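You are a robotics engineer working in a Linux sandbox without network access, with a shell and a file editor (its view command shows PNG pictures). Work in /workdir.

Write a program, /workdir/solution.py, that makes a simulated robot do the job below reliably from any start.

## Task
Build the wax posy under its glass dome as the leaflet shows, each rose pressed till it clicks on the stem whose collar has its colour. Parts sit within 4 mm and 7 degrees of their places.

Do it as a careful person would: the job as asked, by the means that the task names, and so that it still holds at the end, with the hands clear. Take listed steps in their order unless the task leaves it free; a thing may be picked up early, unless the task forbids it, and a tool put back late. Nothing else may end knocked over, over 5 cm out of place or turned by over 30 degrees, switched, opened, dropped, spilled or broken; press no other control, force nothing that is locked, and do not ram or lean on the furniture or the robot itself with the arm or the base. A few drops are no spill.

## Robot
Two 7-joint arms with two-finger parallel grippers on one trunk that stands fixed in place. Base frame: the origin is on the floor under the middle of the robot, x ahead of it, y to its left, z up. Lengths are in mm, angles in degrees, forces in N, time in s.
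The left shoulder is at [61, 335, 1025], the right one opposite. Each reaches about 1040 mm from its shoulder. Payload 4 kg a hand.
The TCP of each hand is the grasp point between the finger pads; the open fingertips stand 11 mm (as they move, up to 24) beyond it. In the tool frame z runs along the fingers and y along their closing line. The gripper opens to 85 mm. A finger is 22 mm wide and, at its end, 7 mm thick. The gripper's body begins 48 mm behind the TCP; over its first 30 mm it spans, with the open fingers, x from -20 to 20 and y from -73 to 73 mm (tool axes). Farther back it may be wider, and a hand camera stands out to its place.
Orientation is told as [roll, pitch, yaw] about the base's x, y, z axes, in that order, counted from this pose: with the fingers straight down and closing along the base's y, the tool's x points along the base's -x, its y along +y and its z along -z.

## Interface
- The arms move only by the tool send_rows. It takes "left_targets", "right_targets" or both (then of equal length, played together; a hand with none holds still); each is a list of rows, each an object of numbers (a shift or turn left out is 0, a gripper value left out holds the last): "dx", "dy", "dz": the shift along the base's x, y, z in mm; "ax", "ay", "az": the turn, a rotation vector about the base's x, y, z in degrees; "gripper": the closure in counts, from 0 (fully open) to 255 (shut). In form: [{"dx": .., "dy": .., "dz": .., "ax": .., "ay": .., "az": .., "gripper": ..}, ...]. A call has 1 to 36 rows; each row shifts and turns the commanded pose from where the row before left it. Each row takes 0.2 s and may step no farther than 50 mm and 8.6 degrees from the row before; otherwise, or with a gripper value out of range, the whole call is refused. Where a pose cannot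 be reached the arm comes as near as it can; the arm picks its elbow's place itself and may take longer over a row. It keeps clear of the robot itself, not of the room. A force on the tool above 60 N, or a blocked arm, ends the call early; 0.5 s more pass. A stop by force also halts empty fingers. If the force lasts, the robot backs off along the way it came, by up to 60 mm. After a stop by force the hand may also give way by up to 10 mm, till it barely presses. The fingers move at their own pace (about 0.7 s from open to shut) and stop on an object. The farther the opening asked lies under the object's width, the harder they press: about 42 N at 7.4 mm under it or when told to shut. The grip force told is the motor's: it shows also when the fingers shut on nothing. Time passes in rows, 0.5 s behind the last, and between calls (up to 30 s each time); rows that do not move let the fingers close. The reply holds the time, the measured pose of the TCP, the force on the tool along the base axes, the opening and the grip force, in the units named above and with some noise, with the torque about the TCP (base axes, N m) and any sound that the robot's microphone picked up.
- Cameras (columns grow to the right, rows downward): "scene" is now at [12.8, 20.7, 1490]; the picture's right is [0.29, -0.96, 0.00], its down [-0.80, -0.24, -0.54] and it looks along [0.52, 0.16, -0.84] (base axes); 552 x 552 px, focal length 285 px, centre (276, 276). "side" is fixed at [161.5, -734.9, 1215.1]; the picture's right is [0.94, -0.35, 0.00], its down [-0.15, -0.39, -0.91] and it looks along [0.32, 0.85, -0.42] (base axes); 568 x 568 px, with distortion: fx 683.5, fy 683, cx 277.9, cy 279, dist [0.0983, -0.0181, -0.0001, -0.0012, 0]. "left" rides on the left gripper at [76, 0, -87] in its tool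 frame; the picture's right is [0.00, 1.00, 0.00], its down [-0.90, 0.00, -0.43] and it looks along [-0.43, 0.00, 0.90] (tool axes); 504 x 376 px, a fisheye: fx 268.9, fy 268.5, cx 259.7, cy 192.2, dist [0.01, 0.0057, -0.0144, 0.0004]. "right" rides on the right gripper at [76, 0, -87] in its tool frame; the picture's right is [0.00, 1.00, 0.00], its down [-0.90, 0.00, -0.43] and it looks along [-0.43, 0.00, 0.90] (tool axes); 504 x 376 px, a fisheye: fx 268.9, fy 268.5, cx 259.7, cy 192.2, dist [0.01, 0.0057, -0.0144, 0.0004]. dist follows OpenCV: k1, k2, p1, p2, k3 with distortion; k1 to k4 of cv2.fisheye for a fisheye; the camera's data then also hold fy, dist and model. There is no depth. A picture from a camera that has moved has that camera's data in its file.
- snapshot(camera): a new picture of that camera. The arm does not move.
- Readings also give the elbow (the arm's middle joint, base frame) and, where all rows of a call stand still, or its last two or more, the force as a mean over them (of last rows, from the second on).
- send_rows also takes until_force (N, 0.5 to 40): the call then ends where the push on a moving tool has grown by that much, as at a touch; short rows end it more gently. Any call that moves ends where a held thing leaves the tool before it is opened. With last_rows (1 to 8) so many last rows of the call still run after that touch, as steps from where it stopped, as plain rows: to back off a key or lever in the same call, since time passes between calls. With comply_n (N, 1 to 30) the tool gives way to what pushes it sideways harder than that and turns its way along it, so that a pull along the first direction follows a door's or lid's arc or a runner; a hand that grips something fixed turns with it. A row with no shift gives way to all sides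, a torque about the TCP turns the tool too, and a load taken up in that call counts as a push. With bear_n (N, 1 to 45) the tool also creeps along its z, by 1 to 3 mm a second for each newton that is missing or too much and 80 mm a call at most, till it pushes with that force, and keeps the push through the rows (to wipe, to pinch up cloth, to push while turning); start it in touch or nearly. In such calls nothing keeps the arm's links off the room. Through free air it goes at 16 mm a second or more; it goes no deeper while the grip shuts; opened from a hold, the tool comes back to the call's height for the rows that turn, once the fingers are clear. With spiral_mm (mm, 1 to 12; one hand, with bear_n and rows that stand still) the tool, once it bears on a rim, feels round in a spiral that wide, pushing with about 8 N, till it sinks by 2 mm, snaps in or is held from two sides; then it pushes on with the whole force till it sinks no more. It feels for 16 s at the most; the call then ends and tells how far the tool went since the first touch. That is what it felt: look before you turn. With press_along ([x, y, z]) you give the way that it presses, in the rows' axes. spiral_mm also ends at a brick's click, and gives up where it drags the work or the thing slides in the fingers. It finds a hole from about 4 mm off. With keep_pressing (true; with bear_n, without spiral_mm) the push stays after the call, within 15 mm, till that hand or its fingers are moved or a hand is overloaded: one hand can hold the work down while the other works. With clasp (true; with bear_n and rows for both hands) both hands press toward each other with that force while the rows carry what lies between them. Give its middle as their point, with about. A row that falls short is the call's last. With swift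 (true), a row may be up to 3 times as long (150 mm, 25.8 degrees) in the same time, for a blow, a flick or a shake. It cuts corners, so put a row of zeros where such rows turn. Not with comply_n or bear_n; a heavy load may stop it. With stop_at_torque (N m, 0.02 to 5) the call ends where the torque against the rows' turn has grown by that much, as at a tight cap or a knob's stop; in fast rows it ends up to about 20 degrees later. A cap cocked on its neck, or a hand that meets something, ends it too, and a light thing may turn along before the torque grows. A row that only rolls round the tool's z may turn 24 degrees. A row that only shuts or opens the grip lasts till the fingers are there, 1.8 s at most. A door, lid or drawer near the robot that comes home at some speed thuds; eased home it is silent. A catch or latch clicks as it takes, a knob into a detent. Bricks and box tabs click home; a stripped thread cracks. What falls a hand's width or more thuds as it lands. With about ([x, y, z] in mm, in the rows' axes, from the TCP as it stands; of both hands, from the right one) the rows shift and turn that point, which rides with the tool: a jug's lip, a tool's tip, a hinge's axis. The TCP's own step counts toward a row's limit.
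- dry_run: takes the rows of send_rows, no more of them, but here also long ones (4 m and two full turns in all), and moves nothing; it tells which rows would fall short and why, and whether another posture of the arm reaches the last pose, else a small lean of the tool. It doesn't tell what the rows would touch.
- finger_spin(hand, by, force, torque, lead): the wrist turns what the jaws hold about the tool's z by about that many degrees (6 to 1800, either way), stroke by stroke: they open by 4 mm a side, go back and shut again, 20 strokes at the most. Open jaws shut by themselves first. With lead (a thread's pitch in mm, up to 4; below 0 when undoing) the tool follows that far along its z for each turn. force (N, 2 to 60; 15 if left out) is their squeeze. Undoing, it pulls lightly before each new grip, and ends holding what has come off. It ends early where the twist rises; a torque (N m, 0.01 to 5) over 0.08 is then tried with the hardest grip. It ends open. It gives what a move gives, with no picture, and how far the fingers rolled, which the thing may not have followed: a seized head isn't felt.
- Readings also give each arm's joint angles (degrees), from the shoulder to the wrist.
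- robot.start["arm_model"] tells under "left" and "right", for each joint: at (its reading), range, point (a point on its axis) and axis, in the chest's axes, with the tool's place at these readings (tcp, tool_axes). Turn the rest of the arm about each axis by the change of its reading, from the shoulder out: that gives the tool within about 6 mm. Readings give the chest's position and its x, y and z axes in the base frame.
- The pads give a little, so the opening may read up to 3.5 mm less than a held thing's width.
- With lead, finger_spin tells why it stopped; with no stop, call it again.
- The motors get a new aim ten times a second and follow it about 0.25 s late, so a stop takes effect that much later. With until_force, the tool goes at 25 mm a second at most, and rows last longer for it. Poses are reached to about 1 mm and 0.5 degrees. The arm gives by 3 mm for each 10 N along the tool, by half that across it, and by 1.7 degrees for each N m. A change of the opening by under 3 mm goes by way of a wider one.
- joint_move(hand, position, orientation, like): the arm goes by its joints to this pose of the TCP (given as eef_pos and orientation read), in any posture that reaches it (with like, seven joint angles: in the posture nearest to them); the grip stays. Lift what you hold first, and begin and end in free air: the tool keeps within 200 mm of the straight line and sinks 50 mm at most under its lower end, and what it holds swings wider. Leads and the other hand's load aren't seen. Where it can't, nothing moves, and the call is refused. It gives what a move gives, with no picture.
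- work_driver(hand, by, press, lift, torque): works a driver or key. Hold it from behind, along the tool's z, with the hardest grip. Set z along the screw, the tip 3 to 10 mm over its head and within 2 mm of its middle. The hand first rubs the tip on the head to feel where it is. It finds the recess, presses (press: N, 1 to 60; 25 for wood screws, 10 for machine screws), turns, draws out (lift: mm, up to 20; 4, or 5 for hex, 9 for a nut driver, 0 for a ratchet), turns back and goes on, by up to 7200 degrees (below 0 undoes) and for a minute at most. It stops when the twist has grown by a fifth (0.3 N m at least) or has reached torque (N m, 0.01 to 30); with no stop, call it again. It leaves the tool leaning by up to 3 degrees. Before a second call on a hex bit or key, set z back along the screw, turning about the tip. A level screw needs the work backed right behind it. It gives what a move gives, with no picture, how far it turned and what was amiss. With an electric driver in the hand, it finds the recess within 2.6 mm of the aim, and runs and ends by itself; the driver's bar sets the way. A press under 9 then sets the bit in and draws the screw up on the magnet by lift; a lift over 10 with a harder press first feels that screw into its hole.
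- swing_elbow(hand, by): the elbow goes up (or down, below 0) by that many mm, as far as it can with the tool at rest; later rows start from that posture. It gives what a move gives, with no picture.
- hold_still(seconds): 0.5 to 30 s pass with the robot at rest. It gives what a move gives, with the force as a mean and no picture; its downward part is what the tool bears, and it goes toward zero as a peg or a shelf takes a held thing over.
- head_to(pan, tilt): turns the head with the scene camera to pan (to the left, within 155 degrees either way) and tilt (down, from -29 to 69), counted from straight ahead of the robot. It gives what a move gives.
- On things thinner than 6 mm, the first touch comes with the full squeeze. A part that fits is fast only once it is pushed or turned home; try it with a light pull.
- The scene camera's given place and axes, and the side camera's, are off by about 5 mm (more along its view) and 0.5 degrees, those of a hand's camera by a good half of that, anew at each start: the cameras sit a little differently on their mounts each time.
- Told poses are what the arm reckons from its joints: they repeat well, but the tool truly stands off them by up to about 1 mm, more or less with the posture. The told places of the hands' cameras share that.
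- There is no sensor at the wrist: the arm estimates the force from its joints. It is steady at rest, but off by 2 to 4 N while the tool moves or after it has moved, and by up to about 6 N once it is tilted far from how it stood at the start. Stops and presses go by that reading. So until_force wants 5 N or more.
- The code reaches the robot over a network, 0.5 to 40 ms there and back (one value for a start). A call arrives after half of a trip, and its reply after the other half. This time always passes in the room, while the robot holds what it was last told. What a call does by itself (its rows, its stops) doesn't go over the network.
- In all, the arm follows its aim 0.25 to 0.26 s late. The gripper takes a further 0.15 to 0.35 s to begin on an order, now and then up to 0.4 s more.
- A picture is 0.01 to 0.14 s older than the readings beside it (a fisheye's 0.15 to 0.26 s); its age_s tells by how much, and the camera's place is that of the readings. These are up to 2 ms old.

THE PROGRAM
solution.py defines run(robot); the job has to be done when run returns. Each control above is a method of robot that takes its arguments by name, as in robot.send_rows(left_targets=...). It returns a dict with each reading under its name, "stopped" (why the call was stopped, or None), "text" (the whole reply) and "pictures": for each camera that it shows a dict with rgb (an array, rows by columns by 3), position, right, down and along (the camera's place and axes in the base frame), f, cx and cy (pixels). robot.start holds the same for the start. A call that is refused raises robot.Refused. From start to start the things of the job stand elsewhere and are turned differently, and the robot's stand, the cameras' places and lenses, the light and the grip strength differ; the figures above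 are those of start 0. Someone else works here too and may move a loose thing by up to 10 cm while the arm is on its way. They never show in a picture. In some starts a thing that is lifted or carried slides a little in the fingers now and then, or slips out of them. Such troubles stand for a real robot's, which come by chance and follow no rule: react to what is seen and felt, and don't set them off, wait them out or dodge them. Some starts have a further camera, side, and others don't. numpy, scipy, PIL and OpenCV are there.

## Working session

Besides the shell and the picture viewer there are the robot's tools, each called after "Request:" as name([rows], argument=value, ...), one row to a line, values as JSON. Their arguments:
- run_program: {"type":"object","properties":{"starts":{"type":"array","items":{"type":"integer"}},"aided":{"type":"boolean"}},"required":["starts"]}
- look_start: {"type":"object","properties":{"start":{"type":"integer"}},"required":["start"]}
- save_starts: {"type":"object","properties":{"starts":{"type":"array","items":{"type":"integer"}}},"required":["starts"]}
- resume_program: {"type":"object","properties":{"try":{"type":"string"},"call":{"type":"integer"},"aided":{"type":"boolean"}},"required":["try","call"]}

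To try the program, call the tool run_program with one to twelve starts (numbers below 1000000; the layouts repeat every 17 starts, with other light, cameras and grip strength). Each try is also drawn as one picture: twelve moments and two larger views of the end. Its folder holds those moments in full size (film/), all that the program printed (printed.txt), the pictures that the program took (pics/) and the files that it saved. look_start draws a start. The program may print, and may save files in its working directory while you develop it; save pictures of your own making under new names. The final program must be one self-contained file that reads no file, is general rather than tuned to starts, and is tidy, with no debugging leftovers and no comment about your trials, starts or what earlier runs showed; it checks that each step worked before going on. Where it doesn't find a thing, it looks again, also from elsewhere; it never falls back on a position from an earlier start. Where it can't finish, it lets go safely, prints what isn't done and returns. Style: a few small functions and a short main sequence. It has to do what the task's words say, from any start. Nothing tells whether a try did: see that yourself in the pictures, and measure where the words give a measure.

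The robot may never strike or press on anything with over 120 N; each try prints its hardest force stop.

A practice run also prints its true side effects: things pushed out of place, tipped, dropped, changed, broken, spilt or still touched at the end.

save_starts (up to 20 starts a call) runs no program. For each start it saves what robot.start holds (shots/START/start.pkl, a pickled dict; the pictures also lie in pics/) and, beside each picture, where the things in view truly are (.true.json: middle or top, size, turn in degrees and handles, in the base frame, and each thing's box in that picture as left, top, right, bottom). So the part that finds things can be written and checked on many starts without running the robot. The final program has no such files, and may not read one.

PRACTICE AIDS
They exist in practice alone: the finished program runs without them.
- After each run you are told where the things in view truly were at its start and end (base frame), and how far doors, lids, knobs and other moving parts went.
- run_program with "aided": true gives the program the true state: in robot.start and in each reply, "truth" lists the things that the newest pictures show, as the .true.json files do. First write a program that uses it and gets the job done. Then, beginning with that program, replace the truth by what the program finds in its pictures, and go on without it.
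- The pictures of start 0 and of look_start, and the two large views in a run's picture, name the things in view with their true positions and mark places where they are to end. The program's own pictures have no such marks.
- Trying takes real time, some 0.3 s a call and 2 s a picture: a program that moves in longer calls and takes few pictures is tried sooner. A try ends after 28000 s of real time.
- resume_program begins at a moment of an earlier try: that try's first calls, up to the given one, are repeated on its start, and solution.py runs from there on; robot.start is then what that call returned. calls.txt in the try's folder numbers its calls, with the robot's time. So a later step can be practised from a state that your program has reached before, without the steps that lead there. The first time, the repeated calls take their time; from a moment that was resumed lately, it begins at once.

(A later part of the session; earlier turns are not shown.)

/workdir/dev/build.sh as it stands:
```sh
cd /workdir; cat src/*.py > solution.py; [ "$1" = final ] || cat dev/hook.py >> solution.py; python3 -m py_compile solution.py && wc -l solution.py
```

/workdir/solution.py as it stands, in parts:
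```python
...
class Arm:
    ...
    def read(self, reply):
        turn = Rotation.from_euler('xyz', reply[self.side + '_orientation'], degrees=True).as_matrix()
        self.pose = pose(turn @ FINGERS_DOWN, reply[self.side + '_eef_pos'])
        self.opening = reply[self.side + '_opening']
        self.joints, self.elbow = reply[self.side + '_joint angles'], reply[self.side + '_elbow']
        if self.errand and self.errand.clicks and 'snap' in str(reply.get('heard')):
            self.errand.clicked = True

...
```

```bash
cd /workdir && sh dev/build.sh final && cmp solution.py dev/solution_v2.py && wc solution.py && python3 -c "import ast;ast.parse(open('solution.py').read());print('ok')" && ls && ls dev && ls tries 2>/dev/null | tail -5
```

```text
1626 solution.py
 1626 10391 80170 solution.py
ok
__pycache__
dev
pics
runs
shots
solution.py
src
start0
truth.txt
base.py
build.sh
cases.py
col.py
drops.py
ends.py
fuzz.py
geo.py
h.py
hold2.py
hook.py
layouts.py
lean.py
lean2.py
lean3.py
lean4.py
lean5.py
lean6.py
mont.py
moves.py
nat.py
numbers.txt
pushes.py
r4.sh
relean.py
show.py
slips.py
solution_v1.py
solution_v2.py
src_v1
sub.py
sum.sh
survey_run.py
t1.py
t10.py
t11.py
t12.py
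t13.py
t14.py
t15.py
t16.py
t2.py
t20.py
t21.py
t22.py
t23.py
t24.py
t25.py
t26.py
t27.py
t28.py
t29.py
t3.py
t30.py
t31.py
t32.py
t33.py
t34.py
t35.py
t36.py
t37.py
t38.py
t4.py
t5.py
t6.py
t7.py
t8.py
t9.py
tr.sh
true.py
true_hard.pkl
w.py
yaw.py
```

Request:
run_program(starts=[971020,6101,233528,862036,240228,184945,972131,185644,322478,349611,221755,600924])

```text
start 971020: the program ran to its end; ended at 4947 s after 5209 calls; force stops 0; side effects: po rose red on the floor; picture: runs/033_start971020/film.png
truly, at the start (base frame, mm): green stem holder middle [441.0, 55.0, 756.0], turned 170.0 degrees; short stem middle [600.0, -121.0, 771.0], turned -98.0 degrees; medium stem middle [588.0, -200.0, 777.0], turned -98.0 degrees; long stem middle [594.0, -160.0, 784.0], turned -98.0 degrees; tall stem middle [582.0, -239.0, 798.0], turned -98.0 degrees; wax leaf middle [479.0, -81.0, 743.0], turned 131.0 degrees; wax leaf middle [620.0, 153.0, 743.0], turned 80.0 degrees; wax leaf middle [550.0, 129.0, 743.0], turned 117.0 degrees; glass dome middle [585.0, 293.0, 831.0], turned 98.0 degrees; yellow wax rose middle [615.0, -317.0, 757.0], turned -58.0 degrees; red wax rose middle [507.0, -288.0, 757.0], turned 111.0 degrees; pink wax rose middle [431.0, -223.0, 767.0], turned 12.0 degrees; white wax rose middle [434.0, -75.0, 757.0], turned 22.0 degrees; rose rest middle [481.0, -186.0, 749.0], turned -93.0 degrees; walnut base middle [600.0, 0.0, 753.0], turned -90.0 degrees; stem rest middle [591.0, -180.0, 752.0], turned -98.0 degrees
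truly, at the end (base frame, mm): green stem holder middle [600.0, 1.0, 774.0], turned 153.0 degrees; short stem middle [587.0, -25.0, 785.0], turned -96.0 degrees; medium stem middle [584.0, 26.0, 791.0], turned 80.0 degrees; long stem middle [628.0, 2.0, 798.0], turned -127.0 degrees; tall stem middle [599.0, 1.0, 812.0], turned -94.0 degrees; wax leaf middle [560.0, -1.0, 787.0], turned 93.0 degrees; wax leaf middle [621.0, -33.0, 787.0], turned -147.0 degrees; wax leaf middle [618.0, 36.0, 787.0], turned -27.0 degrees; glass dome middle [585.0, 293.0, 831.0], turned 98.0 degrees; yellow wax rose middle [587.0, -25.0, 815.0], turned 136.0 degrees; red wax rose middle [440.0, -789.0, 17.0], turned -78.0 degrees; pink wax rose middle [431.0, -223.0, 767.0], turned 12.0 degrees; white wax rose middle [434.0, -75.0, 757.0], turned 22.0 degrees; red collar middle [480.0, 520.0, 747.0], turned -76.0 degrees; black centring cap middle [575.0, 495.0, 748.0], turned -99.0 degrees; mould foot middle [600.0, 640.0, 754.0], turned -90.0 degrees
Looking round again, as the right arm was stopped: stopped in row 6 (right hand): the held thing left the tool; the commanded pose is now the measured one.
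Looking round again, as the right arm was stopped: stopped in row 6 (right hand): the held thing left the tool; the commanded pose is now the measured one.
Looking round again, as the red rose is not found.
Looking round again, as the red rose is not found.
Looking round again, as the red rose is not found.
Looking round again, as the red rose is not found.
Looking round again, as the red rose is not found.
Looking round again, as the red rose is not found.
Looking round again, as the red rose is not found.
Looking round again, as the red rose is not found.
Looking round again, as the red rose is not found.
Looking round again, as the red rose is not found.
Looking round again, as the red rose is not found.
Not done: red rose, pink rose, white rose, dome

start 6101: the program ran to its end; ended at 816 s after 709 calls; force stops 0; side effects: none; picture: runs/033_start6101/film.png
truly, at the start (base frame, mm): green stem holder middle [322.0, 308.0, 756.0], turned -82.0 degrees; short stem middle [410.0, -35.0, 771.0], turned -90.0 degrees; medium stem middle [410.0, -115.0, 777.0], turned -90.0 degrees; long stem middle [410.0, -75.0, 784.0], turned -90.0 degrees; tall stem middle [410.0, -155.0, 798.0], turned -90.0 degrees; wax leaf middle [339.0, 228.0, 743.0], turned -69.0 degrees; wax leaf middle [334.0, -229.0, 743.0], turned -86.0 degrees; wax leaf middle [469.0, -184.0, 743.0], turned 51.0 degrees; glass dome middle [480.0, 405.0, 831.0], turned -30.0 degrees; yellow wax rose middle [258.0, 181.0, 757.0], turned 107.0 degrees; red wax rose middle [246.0, 38.0, 757.0], turned 12.0 degrees; pink wax rose middle [243.0, -206.0, 757.0], turned 120.0 degrees; white wax rose middle [296.0, -139.0, 767.0], turned 11.0 degrees; leaflet middle [573.0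, 79.0, 888.0], turned -90.0 degrees; walnut base middle [400.0, 100.0, 753.0], turned -90.0 degrees; stem rest middle [410.0, -95.0, 752.0], turned -90.0 degrees
truly, at the end (base frame, mm): green stem holder middle [399.0, 101.0, 774.0], turned -90.0 degrees; short stem middle [385.0, 76.0, 785.0], turned -179.0 degrees; medium stem middle [384.0, 126.0, 791.0], turned 134.0 degrees; long stem middle [428.0, 101.0, 798.0], turned -105.0 degrees; tall stem middle [399.0, 101.0, 812.0], turned -91.0 degrees; wax leaf middle [419.0, 135.0, 787.0], turned -30.0 degrees; wax leaf middle [419.0, 67.0, 787.0], turned -150.0 degrees; wax leaf middle [359.0, 101.0, 787.0], turned 90.0 degrees; glass dome middle [400.0, 100.0, 849.0], turned -30.0 degrees; yellow wax rose middle [385.0, 76.0, 815.0], turned 47.0 degrees; red wax rose middle [384.0, 126.0, 828.0], turned 161.0 degrees; pink wax rose middle [428.0, 101.0, 841.0], turned 30.0 degrees; white wax rose middle [399.0, 102.0, 870.0], turned -34.0 degrees; brass wick pin middle [470.0, 617.0, 807.0], turned -90.0 degrees; black centring cap middle [375.0, 595.0, 748.0], turned -99.0 degrees; pin block middle [470.0, 615.0, 753.0], turned -90.0 degrees
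The posy stands under its dome.

start 233528: the program ran to its end; ended at 762 s after 689 calls; force stops 0; side effects: none; picture: runs/033_start233528/film.png
truly, at the start (base frame, mm): green stem holder middle [360.0, 304.0, 756.0], turned -5.0 degrees; short stem middle [516.0, -101.0, 771.0], turned -89.0 degrees; medium stem middle [518.0, -181.0, 777.0], turned -89.0 degrees; long stem middle [517.0, -141.0, 784.0], turned -89.0 degrees; tall stem middle [518.0, -221.0, 798.0], turned -89.0 degrees; wax leaf middle [514.0, 203.0, 743.0], turned 111.0 degrees; wax leaf middle [485.0, -257.0, 743.0], turned -5.0 degrees; wax leaf middle [440.0, -277.0, 743.0], turned -156.0 degrees; glass dome middle [520.0, 343.0, 831.0], turned -167.0 degrees; yellow wax rose middle [358.0, -29.0, 757.0], turned 172.0 degrees; red wax rose middle [364.0, -249.0, 757.0], turned -132.0 degrees; pink wax rose middle [328.0, -89.0, 755.0], turned 21.0 degrees; white wax rose middle [361.0, 91.0, 757.0], turned -171.0 degrees; leaflet middle [685.0, 16.0, 888.0], turned -92.0 degrees; walnut base middle [500.0, 50.0, 753.0], turned -90.0 degrees; stem rest middle [517.0, -161.0, 752.0], turned -89.0 degrees
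truly, at the end (base frame, mm): green stem holder middle [500.0, 49.0, 774.0], turned 31.0 degrees; short stem middle [486.0, 24.0, 785.0], turned -133.0 degrees; medium stem middle [485.0, 74.0, 791.0], turned 123.0 degrees; long stem middle [529.0, 50.0, 798.0], turned -104.0 degrees; tall stem middle [500.0, 49.0, 812.0], turned -86.0 degrees; wax leaf middle [460.0, 49.0, 787.0], turned 91.0 degrees; wax leaf middle [519.0, 84.0, 787.0], turned -29.0 degrees; wax leaf middle [520.0, 15.0, 787.0], turned -149.0 degrees; glass dome middle [500.0, 50.0, 849.0], turned -167.0 degrees; yellow wax rose middle [486.0, 24.0, 815.0], turned 112.0 degrees; red wax rose middle [485.0, 74.0, 828.0], turned 17.0 degrees; pink wax rose middle [529.0, 50.0, 841.0], turned -138.0 degrees; white wax rose middle [500.0, 49.0, 870.0], turned 145.0 degrees; red collar middle [380.0, 570.0, 747.0], turned -76.0 degrees; black centring cap middle [475.0, 545.0, 748.0], turned -99.0 degrees; pin block middle [570.0, 565.0, 753.0], turned -90.0 degrees
The posy stands under its dome.

start 862036: the program ran to its end; ended at 1150 s after 1049 calls; force stops 0; side effects: none; picture: runs/033_start862036/film.png
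truly, at the start (base frame, mm): green stem holder middle [296.0, 169.0, 756.0], turned -112.0 degrees; short stem middle [459.0, -21.0, 771.0], turned -90.0 degrees; medium stem middle [459.0, -101.0, 777.0], turned -90.0 degrees; long stem middle [459.0, -61.0, 784.0], turned -90.0 degrees; tall stem middle [459.0, -141.0, 798.0], turned -90.0 degrees; wax leaf middle [614.0, -176.0, 743.0], turned -28.0 degrees; wax leaf middle [298.0, -172.0, 743.0], turned 12.0 degrees; wax leaf middle [334.0, -186.0, 743.0], turned 94.0 degrees; glass dome middle [400.0, 353.0, 831.0], turned 123.0 degrees; yellow wax rose middle [499.0, -200.0, 757.0], turned -104.0 degrees; red wax rose middle [334.0, 13.0, 757.0], turned -61.0 degrees; pink wax rose middle [344.0, -129.0, 767.0], turned 18.0 degrees; white wax rose middle [368.0, -63.0, 767.0], turned 138.0 degrees; leaflet middle [634.0, 70.0, 888.0], turned -90.0 degrees; walnut base middle [450.0, 100.0, 753.0], turned -90.0 degrees; leaf rest middle [525.0, -85.0, 751.0], turned -90.0 degrees
truly, at the end (base frame, mm): green stem holder middle [450.0, 100.0, 774.0], turned 148.0 degrees; short stem middle [435.0, 75.0, 785.0], turned -123.0 degrees; medium stem middle [437.0, 126.0, 791.0], turned -92.0 degrees; long stem middle [480.0, 99.0, 798.0], turned -64.0 degrees; tall stem middle [450.0, 101.0, 812.0], turned -76.0 degrees; wax leaf middle [472.0, 134.0, 787.0], turned -32.0 degrees; wax leaf middle [469.0, 65.0, 787.0], turned -152.0 degrees; wax leaf middle [411.0, 102.0, 787.0], turned 88.0 degrees; glass dome middle [451.0, 99.0, 849.0], turned 122.0 degrees; yellow wax rose middle [436.0, 75.0, 815.0], turned 60.0 degrees; red wax rose middle [437.0, 126.0, 828.0], turned -39.0 degrees; pink wax rose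 middle [480.0, 99.0, 841.0], turned -42.0 degrees; white wax rose middle [451.0, 102.0, 870.0], turned 167.0 degrees; black centring cap middle [425.0, 595.0, 748.0], turned -99.0 degrees; red collar middle [330.0, 620.0, 747.0], turned -76.0 degrees; pin block middle [520.0, 615.0, 753.0], turned -90.0 degrees
The posy stands under its dome.

start 240228: the program ran to its end; ended at 1038 s after 874 calls; force stops 0; side effects: none; picture: runs/033_start240228/film.png
truly, at the start (base frame, mm): green stem holder middle [309.0, 73.0, 756.0], turned 164.0 degrees; short stem middle [460.0, -67.0, 771.0], turned -91.0 degrees; medium stem middle [459.0, -147.0, 777.0], turned -91.0 degrees; long stem middle [460.0, -107.0, 784.0], turned -91.0 degrees; tall stem middle [458.0, -187.0, 798.0], turned -91.0 degrees; wax leaf middle [414.0, -246.0, 743.0], turned 17.0 degrees; wax leaf middle [417.0, 215.0, 743.0], turned 20.0 degrees; wax leaf middle [528.0, -27.0, 743.0], turned -8.0 degrees; glass dome middle [431.0, 387.0, 831.0], turned -145.0 degrees; yellow wax rose middle [632.0, -255.0, 757.0], turned -63.0 degrees; red wax rose middle [317.0, -23.0, 757.0], turned 163.0 degrees; pink wax rose middle [330.0, -249.0, 757.0], turned -52.0 degrees; white wax rose middle [490.0, 259.0, 757.0], turned -36.0 degrees; leaflet middle [632.0, 9.0, 888.0], turned -87.0 degrees; stem rest middle [459.0, -127.0, 752.0], turned -91.0 degrees; leaf rest middle [525.0, -135.0, 751.0], turned -90.0 degrees
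truly, at the end (base frame, mm): green stem holder middle [450.0, 51.0, 774.0], turned 149.0 degrees; short stem middle [436.0, 25.0, 785.0], turned -122.0 degrees; medium stem middle [436.0, 76.0, 791.0], turned -106.0 degrees; long stem middle [479.0, 50.0, 798.0], turned -63.0 degrees; tall stem middle [450.0, 51.0, 812.0], turned -78.0 degrees; wax leaf middle [410.0, 52.0, 787.0], turned 89.0 degrees; wax leaf middle [469.0, 16.0, 787.0], turned -151.0 degrees; wax leaf middle [471.0, 85.0, 787.0], turned -31.0 degrees; glass dome middle [450.0, 50.0, 849.0], turned -145.0 degrees; yellow wax rose middle [436.0, 26.0, 815.0], turned -33.0 degrees; red wax rose middle [436.0, 76.0, 828.0], turned -47.0 degrees; pink wax rose middle [479.0, 50.0, 841.0], turned -143.0 degrees; white wax rose middle [450.0, 53.0, 870.0], turned -96.0 degrees; brass wick pin middle [520.0, 567.0, 807.0], turned -90.0 degrees; black centring cap middle [425.0, 545.0, 748.0], turned -99.0 degrees; red collar middle [330.0, 570.0, 747.0], turned -76.0 degrees
The posy stands under its dome.

start 184945: the program ran to its end; ended at 773 s after 672 calls; force stops 0; side effects: none; picture: runs/033_start184945/film.png
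truly, at the start (base frame, mm): green stem holder middle [419.0, 199.0, 756.0], turned -180.0 degrees; short stem middle [560.0, -85.0, 771.0], turned -90.0 degrees; medium stem middle [560.0, -165.0, 777.0], turned -90.0 degrees; long stem middle [560.0, -125.0, 784.0], turned -90.0 degrees; tall stem middle [560.0, -205.0, 798.0], turned -90.0 degrees; wax leaf middle [611.0, -275.0, 743.0], turned -132.0 degrees; wax leaf middle [643.0, -228.0, 743.0], turned 21.0 degrees; wax leaf middle [431.0, 93.0, 743.0], turned -15.0 degrees; glass dome middle [570.0, 217.0, 831.0], turned 164.0 degrees; yellow wax rose middle [454.0, -274.0, 757.0], turned 13.0 degrees; red wax rose middle [459.0, -190.0, 767.0], turned 50.0 degrees; pink wax rose middle [418.0, -34.0, 757.0], turned -164.0 degrees; white wax rose middle [377.0, -159.0, 757.0], turned 8.0 degrees; rose rest middle [459.0, -172.0, 749.0], turned -98.0 degrees; stem rest middle [560.0, -145.0, 752.0], turned -90.0 degrees; leaf rest middle [625.0, -135.0, 751.0], turned -90.0 degrees
truly, at the end (base frame, mm): green stem holder middle [549.0, 50.0, 774.0], turned 151.0 degrees; short stem middle [536.0, 25.0, 785.0], turned -105.0 degrees; medium stem middle [534.0, 75.0, 791.0], turned 107.0 degrees; long stem middle [579.0, 51.0, 798.0], turned -104.0 degrees; tall stem middle [550.0, 50.0, 812.0], turned -103.0 degrees; wax leaf middle [570.0, 17.0, 787.0], turned -149.0 degrees; wax leaf middle [510.0, 50.0, 787.0], turned 91.0 degrees; wax leaf middle [568.0, 85.0, 787.0], turned -29.0 degrees; glass dome middle [550.0, 50.0, 849.0], turned 163.0 degrees; yellow wax rose middle [536.0, 25.0, 815.0], turned -17.0 degrees; red wax rose middle [534.0, 75.0, 828.0], turned -124.0 degrees; pink wax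 rose middle [579.0, 51.0, 841.0], turned -134.0 degrees; white wax rose middle [551.0, 50.0, 870.0], turned 83.0 degrees; red collar middle [430.0, 570.0, 747.0], turned -76.0 degrees; black centring cap middle [525.0, 545.0, 748.0], turned -99.0 degrees; brass wick pin middle [620.0, 567.0, 807.0], turned -90.0 degrees
The posy stands under its dome.

start 972131: the program ran to its end; ended at 935 s after 816 calls; force stops 0; side effects: none; picture: runs/033_start972131/film.png
truly, at the start (base frame, mm): green stem holder middle [446.0, 239.0, 756.0], turned 47.0 degrees; short stem middle [614.0, -62.0, 771.0], turned -90.0 degrees; medium stem middle [614.0, -142.0, 777.0], turned -90.0 degrees; long stem middle [614.0, -102.0, 784.0], turned -90.0 degrees; tall stem middle [615.0, -182.0, 798.0], turned -90.0 degrees; wax leaf middle [470.0, 35.0, 743.0], turned 117.0 degrees; wax leaf middle [478.0, 141.0, 743.0], turned -11.0 degrees; wax leaf middle [809.0, -287.0, 740.0], turned -174.0 degrees; glass dome middle [629.0, 332.0, 831.0], turned -142.0 degrees; yellow wax rose middle [464.0, -110.0, 767.0], turned 133.0 degrees; red wax rose middle [535.0, -249.0, 757.0], turned -126.0 degrees; pink wax rose middle [601.0, -262.0, 757.0], turned 174.0 degrees; white wax rose middle [679.0, -256.0, 757.0], turned -69.0 degrees; walnut base middle [600.0, 50.0, 753.0], turned -90.0 degrees; leaflet middle [782.0, 18.0, 888.0], turned -91.0 degrees; rose rest middle [518.0, -132.0, 749.0], turned -92.0 degrees
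truly, at the end (base frame, mm): green stem holder middle [599.0, 50.0, 774.0], turned 28.0 degrees; short stem middle [583.0, 26.0, 785.0], turned -90.0 degrees; medium stem middle [586.0, 76.0, 791.0], turned -107.0 degrees; long stem middle [628.0, 49.0, 798.0], turned -76.0 degrees; tall stem middle [599.0, 50.0, 812.0], turned -32.0 degrees; wax leaf middle [618.0, 14.0, 787.0], turned -152.0 degrees; wax leaf middle [620.0, 83.0, 787.0], turned -32.0 degrees; wax leaf middle [560.0, 51.0, 787.0], turned 88.0 degrees; glass dome middle [600.0, 50.0, 849.0], turned 158.0 degrees; yellow wax rose middle [582.0, 27.0, 815.0], turned -62.0 degrees; red wax rose middle [586.0, 76.0, 828.0], turned 83.0 degrees; pink wax rose middle [628.0, 49.0, 841.0], turned -140.0 degrees; white wax rose middle [599.0, 50.0, 870.0], turned -24.0 degrees; red collar middle [480.0, 570.0, 747.0], turned -76.0 degrees; black centring cap middle [575.0, 545.0, 748.0], turned -99.0 degrees; brass wick pin middle [670.0, 567.0, 807.0], turned -90.0 degrees
Looking round again, as the right arm was stopped: stopped in row 1 (right hand): the held thing left the tool; the commanded pose is now the measured one.
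The posy stands under its dome.

start 185644: the program ran to its end; ended at 3067 s after 2765 calls; force stops 0; side effects: none; picture: runs/033_start185644/film.png
truly, at the start (base frame, mm): green stem holder middle [372.0, 193.0, 756.0], turned -99.0 degrees; short stem middle [464.0, -64.0, 771.0], turned -97.0 degrees; medium stem middle [454.0, -143.0, 777.0], turned -97.0 degrees; long stem middle [459.0, -104.0, 784.0], turned -97.0 degrees; tall stem middle [449.0, -183.0, 798.0], turned -97.0 degrees; wax leaf middle [486.0, -256.0, 743.0], turned 74.0 degrees; wax leaf middle [648.0, -267.0, 743.0], turned -118.0 degrees; wax leaf middle [392.0, -212.0, 743.0], turned 7.0 degrees; glass dome middle [455.0, 348.0, 831.0], turned -127.0 degrees; yellow wax rose middle [298.0, -244.0, 757.0], turned 100.0 degrees; red wax rose middle [332.0, -27.0, 757.0], turned 130.0 degrees; pink wax rose middle [333.0, -171.0, 767.0], turned 85.0 degrees; white wax rose middle [317.0, 48.0, 757.0], turned -129.0 degrees; leaflet middle [639.0, 3.0, 888.0], turned -91.0 degrees; walnut base middle [450.0, 50.0, 753.0], turned -90.0 degrees; leaf rest middle [525.0, -135.0, 751.0], turned -90.0 degrees
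truly, at the end (base frame, mm): green stem holder middle [450.0, 50.0, 774.0], turned 150.0 degrees; short stem middle [436.0, 24.0, 785.0], turned -112.0 degrees; medium stem middle [436.0, 74.0, 791.0], turned -111.0 degrees; long stem middle [480.0, 50.0, 798.0], turned -66.0 degrees; tall stem middle [450.0, 50.0, 812.0], turned -82.0 degrees; wax leaf middle [411.0, 50.0, 787.0], turned 90.0 degrees; wax leaf middle [471.0, 15.0, 787.0], turned -150.0 degrees; wax leaf middle [470.0, 84.0, 787.0], turned -30.0 degrees; glass dome middle [455.0, 348.0, 831.0], turned -127.0 degrees; yellow wax rose middle [294.0, -252.0, 757.0], turned -159.0 degrees; red wax rose middle [332.0, -27.0, 757.0], turned 130.0 degrees; pink wax rose middle [333.0, -171.0, 767.0], turned 85.0 degrees; white wax rose middle [317.0, 48.0, 757.0], turned -129.0 degrees; brass wick pin middle [520.0, 567.0, 807.0], turned -90.0 degrees; black centring cap middle [425.0, 545.0, 748.0], turned -99.0 degrees; red collar middle [330.0, 570.0, 747.0], turned -76.0 degrees
Looking round again, as the leaf is no longer held.
Looking round again, as the left arm fell short.
Looking round again, as the left arm fell short.
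Looking round again, as the left arm fell short.
Looking round again, as the left arm fell short.
Looking round again, as the left arm fell short.
Looking round again, as the left arm fell short.
Looking round again, as the left arm fell short.
Looking round again, as the left arm fell short.
Looking round again, as the left arm fell short.
Looking round again, as the left arm fell short.
Looking round again, as the left arm fell short.
Not done: yellow rose, red rose, pink rose, white rose, dome

start 322478: the program ran to its end; ended at 971 s after 875 calls; force stops 0; side effects: none; picture: runs/033_start322478/film.png
truly, at the start (base frame, mm): green stem holder middle [323.0, 362.0, 756.0], turned 96.0 degrees; short stem middle [470.0, -16.0, 771.0], turned -90.0 degrees; medium stem middle [470.0, -96.0, 777.0], turned -90.0 degrees; long stem middle [470.0, -56.0, 784.0], turned -90.0 degrees; tall stem middle [470.0, -136.0, 798.0], turned -90.0 degrees; wax leaf middle [316.0, 248.0, 743.0], turned 44.0 degrees; wax leaf middle [372.0, 18.0, 743.0], turned 15.0 degrees; wax leaf middle [504.0, -190.0, 743.0], turned 36.0 degrees; glass dome middle [464.0, 315.0, 831.0], turned -100.0 degrees; yellow wax rose middle [381.0, -187.0, 757.0], turned 42.0 degrees; red wax rose middle [285.0, -204.0, 757.0], turned 50.0 degrees; pink wax rose middle [377.0, -87.0, 767.0], turned 60.0 degrees; white wax rose middle [309.0, 28.0, 757.0], turned 118.0 degrees; leaf rest middle [525.0, -85.0, 751.0], turned -90.0 degrees; stem rest middle [470.0, -76.0, 752.0], turned -90.0 degrees; leaflet middle [635.0, 94.0, 888.0], turned -90.0 degrees
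truly, at the end (base frame, mm): green stem holder middle [450.0, 99.0, 774.0], turned 29.0 degrees; short stem middle [435.0, 75.0, 785.0], turned 89.0 degrees; medium stem middle [436.0, 125.0, 791.0], turned 119.0 degrees; long stem middle [479.0, 98.0, 798.0], turned -106.0 degrees; tall stem middle [450.0, 100.0, 812.0], turned -88.0 degrees; wax leaf middle [410.0, 101.0, 787.0], turned 89.0 degrees; wax leaf middle [469.0, 65.0, 787.0], turned -151.0 degrees; wax leaf middle [470.0, 134.0, 787.0], turned -31.0 degrees; glass dome middle [450.0, 101.0, 849.0], turned -102.0 degrees; yellow wax rose middle [435.0, 75.0, 815.0], turned -16.0 degrees; red wax rose middle [436.0, 125.0, 828.0], turned -176.0 degrees; pink wax rose middle [479.0, 99.0, 841.0], turned 100.0 degrees; white wax rose middle [450.0, 100.0, 870.0], turned 133.0 degrees; brass wick pin middle [520.0, 617.0, 807.0], turned -90.0 degrees; black centring cap middle [425.0, 595.0, 748.0], turned -99.0 degrees; red collar middle [330.0, 620.0, 747.0], turned -76.0 degrees
The posy stands under its dome.

start 349611: the program ran to its end; ended at 976 s after 866 calls; force stops 0; side effects: none; picture: runs/033_start349611/film.png
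truly, at the start (base frame, mm): green stem holder middle [329.0, 317.0, 756.0], turned 56.0 degrees; short stem middle [456.0, -70.0, 771.0], turned -95.0 degrees; medium stem middle [449.0, -149.0, 777.0], turned -95.0 degrees; long stem middle [452.0, -110.0, 784.0], turned -95.0 degrees; tall stem middle [446.0, -189.0, 798.0], turned -95.0 degrees; wax leaf middle [533.0, -234.0, 743.0], turned 120.0 degrees; wax leaf middle [431.0, -257.0, 743.0], turned -145.0 degrees; wax leaf middle [509.0, -109.0, 748.0], turned 95.0 degrees; glass dome middle [478.0, 236.0, 831.0], turned -96.0 degrees; yellow wax rose middle [342.0, -272.0, 757.0], turned -20.0 degrees; red wax rose middle [330.0, 154.0, 757.0], turned 149.0 degrees; pink wax rose middle [488.0, -264.0, 757.0], turned -105.0 degrees; white wax rose middle [329.0, 53.0, 757.0], turned 146.0 degrees; leaflet middle [630.0, 59.0, 888.0], turned -90.0 degrees; stem rest middle [451.0, -130.0, 752.0], turned -95.0 degrees; leaf rest middle [525.0, -135.0, 751.0], turned -90.0 degrees
truly, at the end (base frame, mm): green stem holder middle [450.0, 49.0, 774.0], turned 29.0 degrees; short stem middle [436.0, 25.0, 785.0], turned -126.0 degrees; medium stem middle [436.0, 75.0, 791.0], turned -127.0 degrees; long stem middle [479.0, 49.0, 798.0], turned -66.0 degrees; tall stem middle [450.0, 50.0, 812.0], turned -82.0 degrees; wax leaf middle [410.0, 50.0, 787.0], turned 89.0 degrees; wax leaf middle [470.0, 15.0, 787.0], turned -151.0 degrees; wax leaf middle [470.0, 84.0, 787.0], turned -31.0 degrees; glass dome middle [450.0, 51.0, 849.0], turned -96.0 degrees; yellow wax rose middle [436.0, 25.0, 815.0], turned 160.0 degrees; red wax rose middle [437.0, 75.0, 828.0], turned -31.0 degrees; pink wax rose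 middle [479.0, 49.0, 841.0], turned -30.0 degrees; white wax rose middle [450.0, 50.0, 870.0], turned 161.0 degrees; brass wick pin middle [520.0, 567.0, 807.0], turned -90.0 degrees; black centring cap middle [425.0, 545.0, 748.0], turned -99.0 degrees; red collar middle [330.0, 570.0, 747.0], turned -76.0 degrees
The posy stands under its dome.

start 221755: the program ran to its end; ended at 1200 s after 1014 calls; force stops 0; side effects: none; picture: runs/033_start221755/film.png
truly, at the start (base frame, mm): green stem holder middle [344.0, 327.0, 756.0], turned 86.0 degrees; short stem middle [449.0, -35.0, 771.0], turned -90.0 degrees; medium stem middle [449.0, -115.0, 777.0], turned -90.0 degrees; long stem middle [449.0, -75.0, 784.0], turned -90.0 degrees; tall stem middle [449.0, -155.0, 798.0], turned -90.0 degrees; wax leaf middle [289.0, 95.0, 743.0], turned 116.0 degrees; wax leaf middle [514.0, -75.0, 755.0], turned 12.0 degrees; wax leaf middle [590.0, -215.0, 743.0], turned 114.0 degrees; glass dome middle [494.0, 271.0, 831.0], turned -96.0 degrees; yellow wax rose middle [270.0, -1.0, 757.0], turned -105.0 degrees; red wax rose middle [338.0, 21.0, 757.0], turned -10.0 degrees; pink wax rose middle [429.0, -220.0, 757.0], turned 0.0 degrees; white wax rose middle [312.0, -196.0, 757.0], turned -42.0 degrees; leaflet middle [634.0, 70.0, 888.0], turned -90.0 degrees; walnut base middle [450.0, 100.0, 753.0], turned -90.0 degrees; stem rest middle [449.0, -95.0, 752.0], turned -90.0 degrees
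truly, at the end (base frame, mm): green stem holder middle [450.0, 99.0, 774.0], turned 29.0 degrees; short stem middle [436.0, 74.0, 785.0], turned -106.0 degrees; medium stem middle [436.0, 124.0, 791.0], turned 118.0 degrees; long stem middle [479.0, 99.0, 798.0], turned -106.0 degrees; tall stem middle [450.0, 99.0, 812.0], turned -89.0 degrees; wax leaf middle [411.0, 100.0, 787.0], turned 89.0 degrees; wax leaf middle [471.0, 134.0, 787.0], turned -31.0 degrees; wax leaf middle [470.0, 65.0, 787.0], turned -151.0 degrees; glass dome middle [450.0, 100.0, 849.0], turned -96.0 degrees; yellow wax rose middle [436.0, 74.0, 815.0], turned 166.0 degrees; red wax rose middle [436.0, 124.0, 828.0], turned 155.0 degrees; pink wax rose middle [479.0, 99.0, 841.0], turned 74.0 degrees; white wax rose middle [450.0, 100.0, 870.0], turned 48.0 degrees; brass wick pin middle [520.0, 617.0, 807.0], turned -90.0 degrees; black centring cap middle [425.0, 595.0, 748.0], turned -99.0 degrees; red collar middle [330.0, 620.0, 747.0], turned -76.0 degrees
The posy stands under its dome.

start 600924: the program ran to its end; ended at 1077 s after 894 calls; force stops 0; side effects: none; picture: runs/033_start600924/film.png
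truly, at the start (base frame, mm): green stem holder middle [361.0, 39.0, 756.0], turned -2.0 degrees; short stem middle [512.0, -86.0, 771.0], turned -88.0 degrees; medium stem middle [516.0, -166.0, 777.0], turned -88.0 degrees; long stem middle [514.0, -126.0, 784.0], turned -88.0 degrees; tall stem middle [517.0, -206.0, 798.0], turned -88.0 degrees; wax leaf middle [436.0, -56.0, 743.0], turned 92.0 degrees; wax leaf middle [450.0, -256.0, 743.0], turned 53.0 degrees; wax leaf middle [618.0, -95.0, 752.0], turned 35.0 degrees; glass dome middle [504.0, 286.0, 831.0], turned -94.0 degrees; yellow wax rose middle [409.0, -252.0, 757.0], turned 108.0 degrees; red wax rose middle [325.0, -203.0, 757.0], turned 9.0 degrees; pink wax rose middle [539.0, -274.0, 757.0], turned -163.0 degrees; white wax rose middle [337.0, -109.0, 757.0], turned 139.0 degrees; leaflet middle [686.0, 35.0, 888.0], turned -90.0 degrees; walnut base middle [500.0, 50.0, 753.0], turned -90.0 degrees; stem rest middle [515.0, -146.0, 752.0], turned -88.0 degrees
truly, at the end (base frame, mm): green stem holder middle [499.0, 50.0, 774.0], turned -91.0 degrees; short stem middle [484.0, 25.0, 785.0], turned -59.0 degrees; medium stem middle [485.0, 75.0, 791.0], turned -103.0 degrees; long stem middle [528.0, 49.0, 798.0], turned -88.0 degrees; tall stem middle [499.0, 50.0, 812.0], turned -87.0 degrees; wax leaf middle [518.0, 15.0, 787.0], turned -151.0 degrees; wax leaf middle [459.0, 50.0, 787.0], turned 89.0 degrees; wax leaf middle [520.0, 84.0, 787.0], turned -31.0 degrees; glass dome middle [500.0, 52.0, 849.0], turned -94.0 degrees; yellow wax rose middle [484.0, 25.0, 815.0], turned -42.0 degrees; red wax rose middle [485.0, 75.0, 828.0], turned 144.0 degrees; pink wax rose middle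 [528.0, 49.0, 841.0], turned -103.0 degrees; white wax rose middle [499.0, 51.0, 870.0], turned -131.0 degrees; red collar middle [380.0, 570.0, 747.0], turned -76.0 degrees; brass wick pin middle [570.0, 567.0, 807.0], turned -90.0 degrees; black centring cap middle [475.0, 545.0, 748.0], turned -99.0 degrees
The posy stands under its dome.
```

```bash
cd /workdir && ls runs/033_start185644 && cat runs/033_start185644/printed.txt && wc -l runs/033_start185644/calls.txt && sed -n 1,5p runs/033_start185644/calls.txt && ls runs/033_start185644/pics | wc -l && ls runs/033_start971020/pics | wc -l; wc -l src/*
```

```text
calls.txt
film
film.png
pics
printed.txt
solution.py
Looking round again, as the leaf is no longer held.
Looking round again, as the left arm fell short.
Looking round again, as the left arm fell short.
Looking round again, as the left arm fell short.
Looking round again, as the left arm fell short.
Looking round again, as the left arm fell short.
Looking round again, as the left arm fell short.
Looking round again, as the left arm fell short.
Looking round again, as the left arm fell short.
Looking round again, as the left arm fell short.
Looking round again, as the left arm fell short.
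Looking round again, as the left arm fell short.
Not done: yellow rose, red rose, pink rose, white rose, dome
2765 runs/033_start185644/calls.txt
1 1.3 s send_rows
2 4.4 s send_rows
3 5.1 s send_rows
4 5.9 s send_rows
5 8.8 s send_rows
796
1626
  114 src/10_geometry.py
   96 src/15_shapes.py
  211 src/20_vision.py
  140 src/30_arm.py
  296 src/40_scene.py
  103 src/45_map.py
  239 src/50_plan.py
  427 src/60_job.py
 1626 total
```

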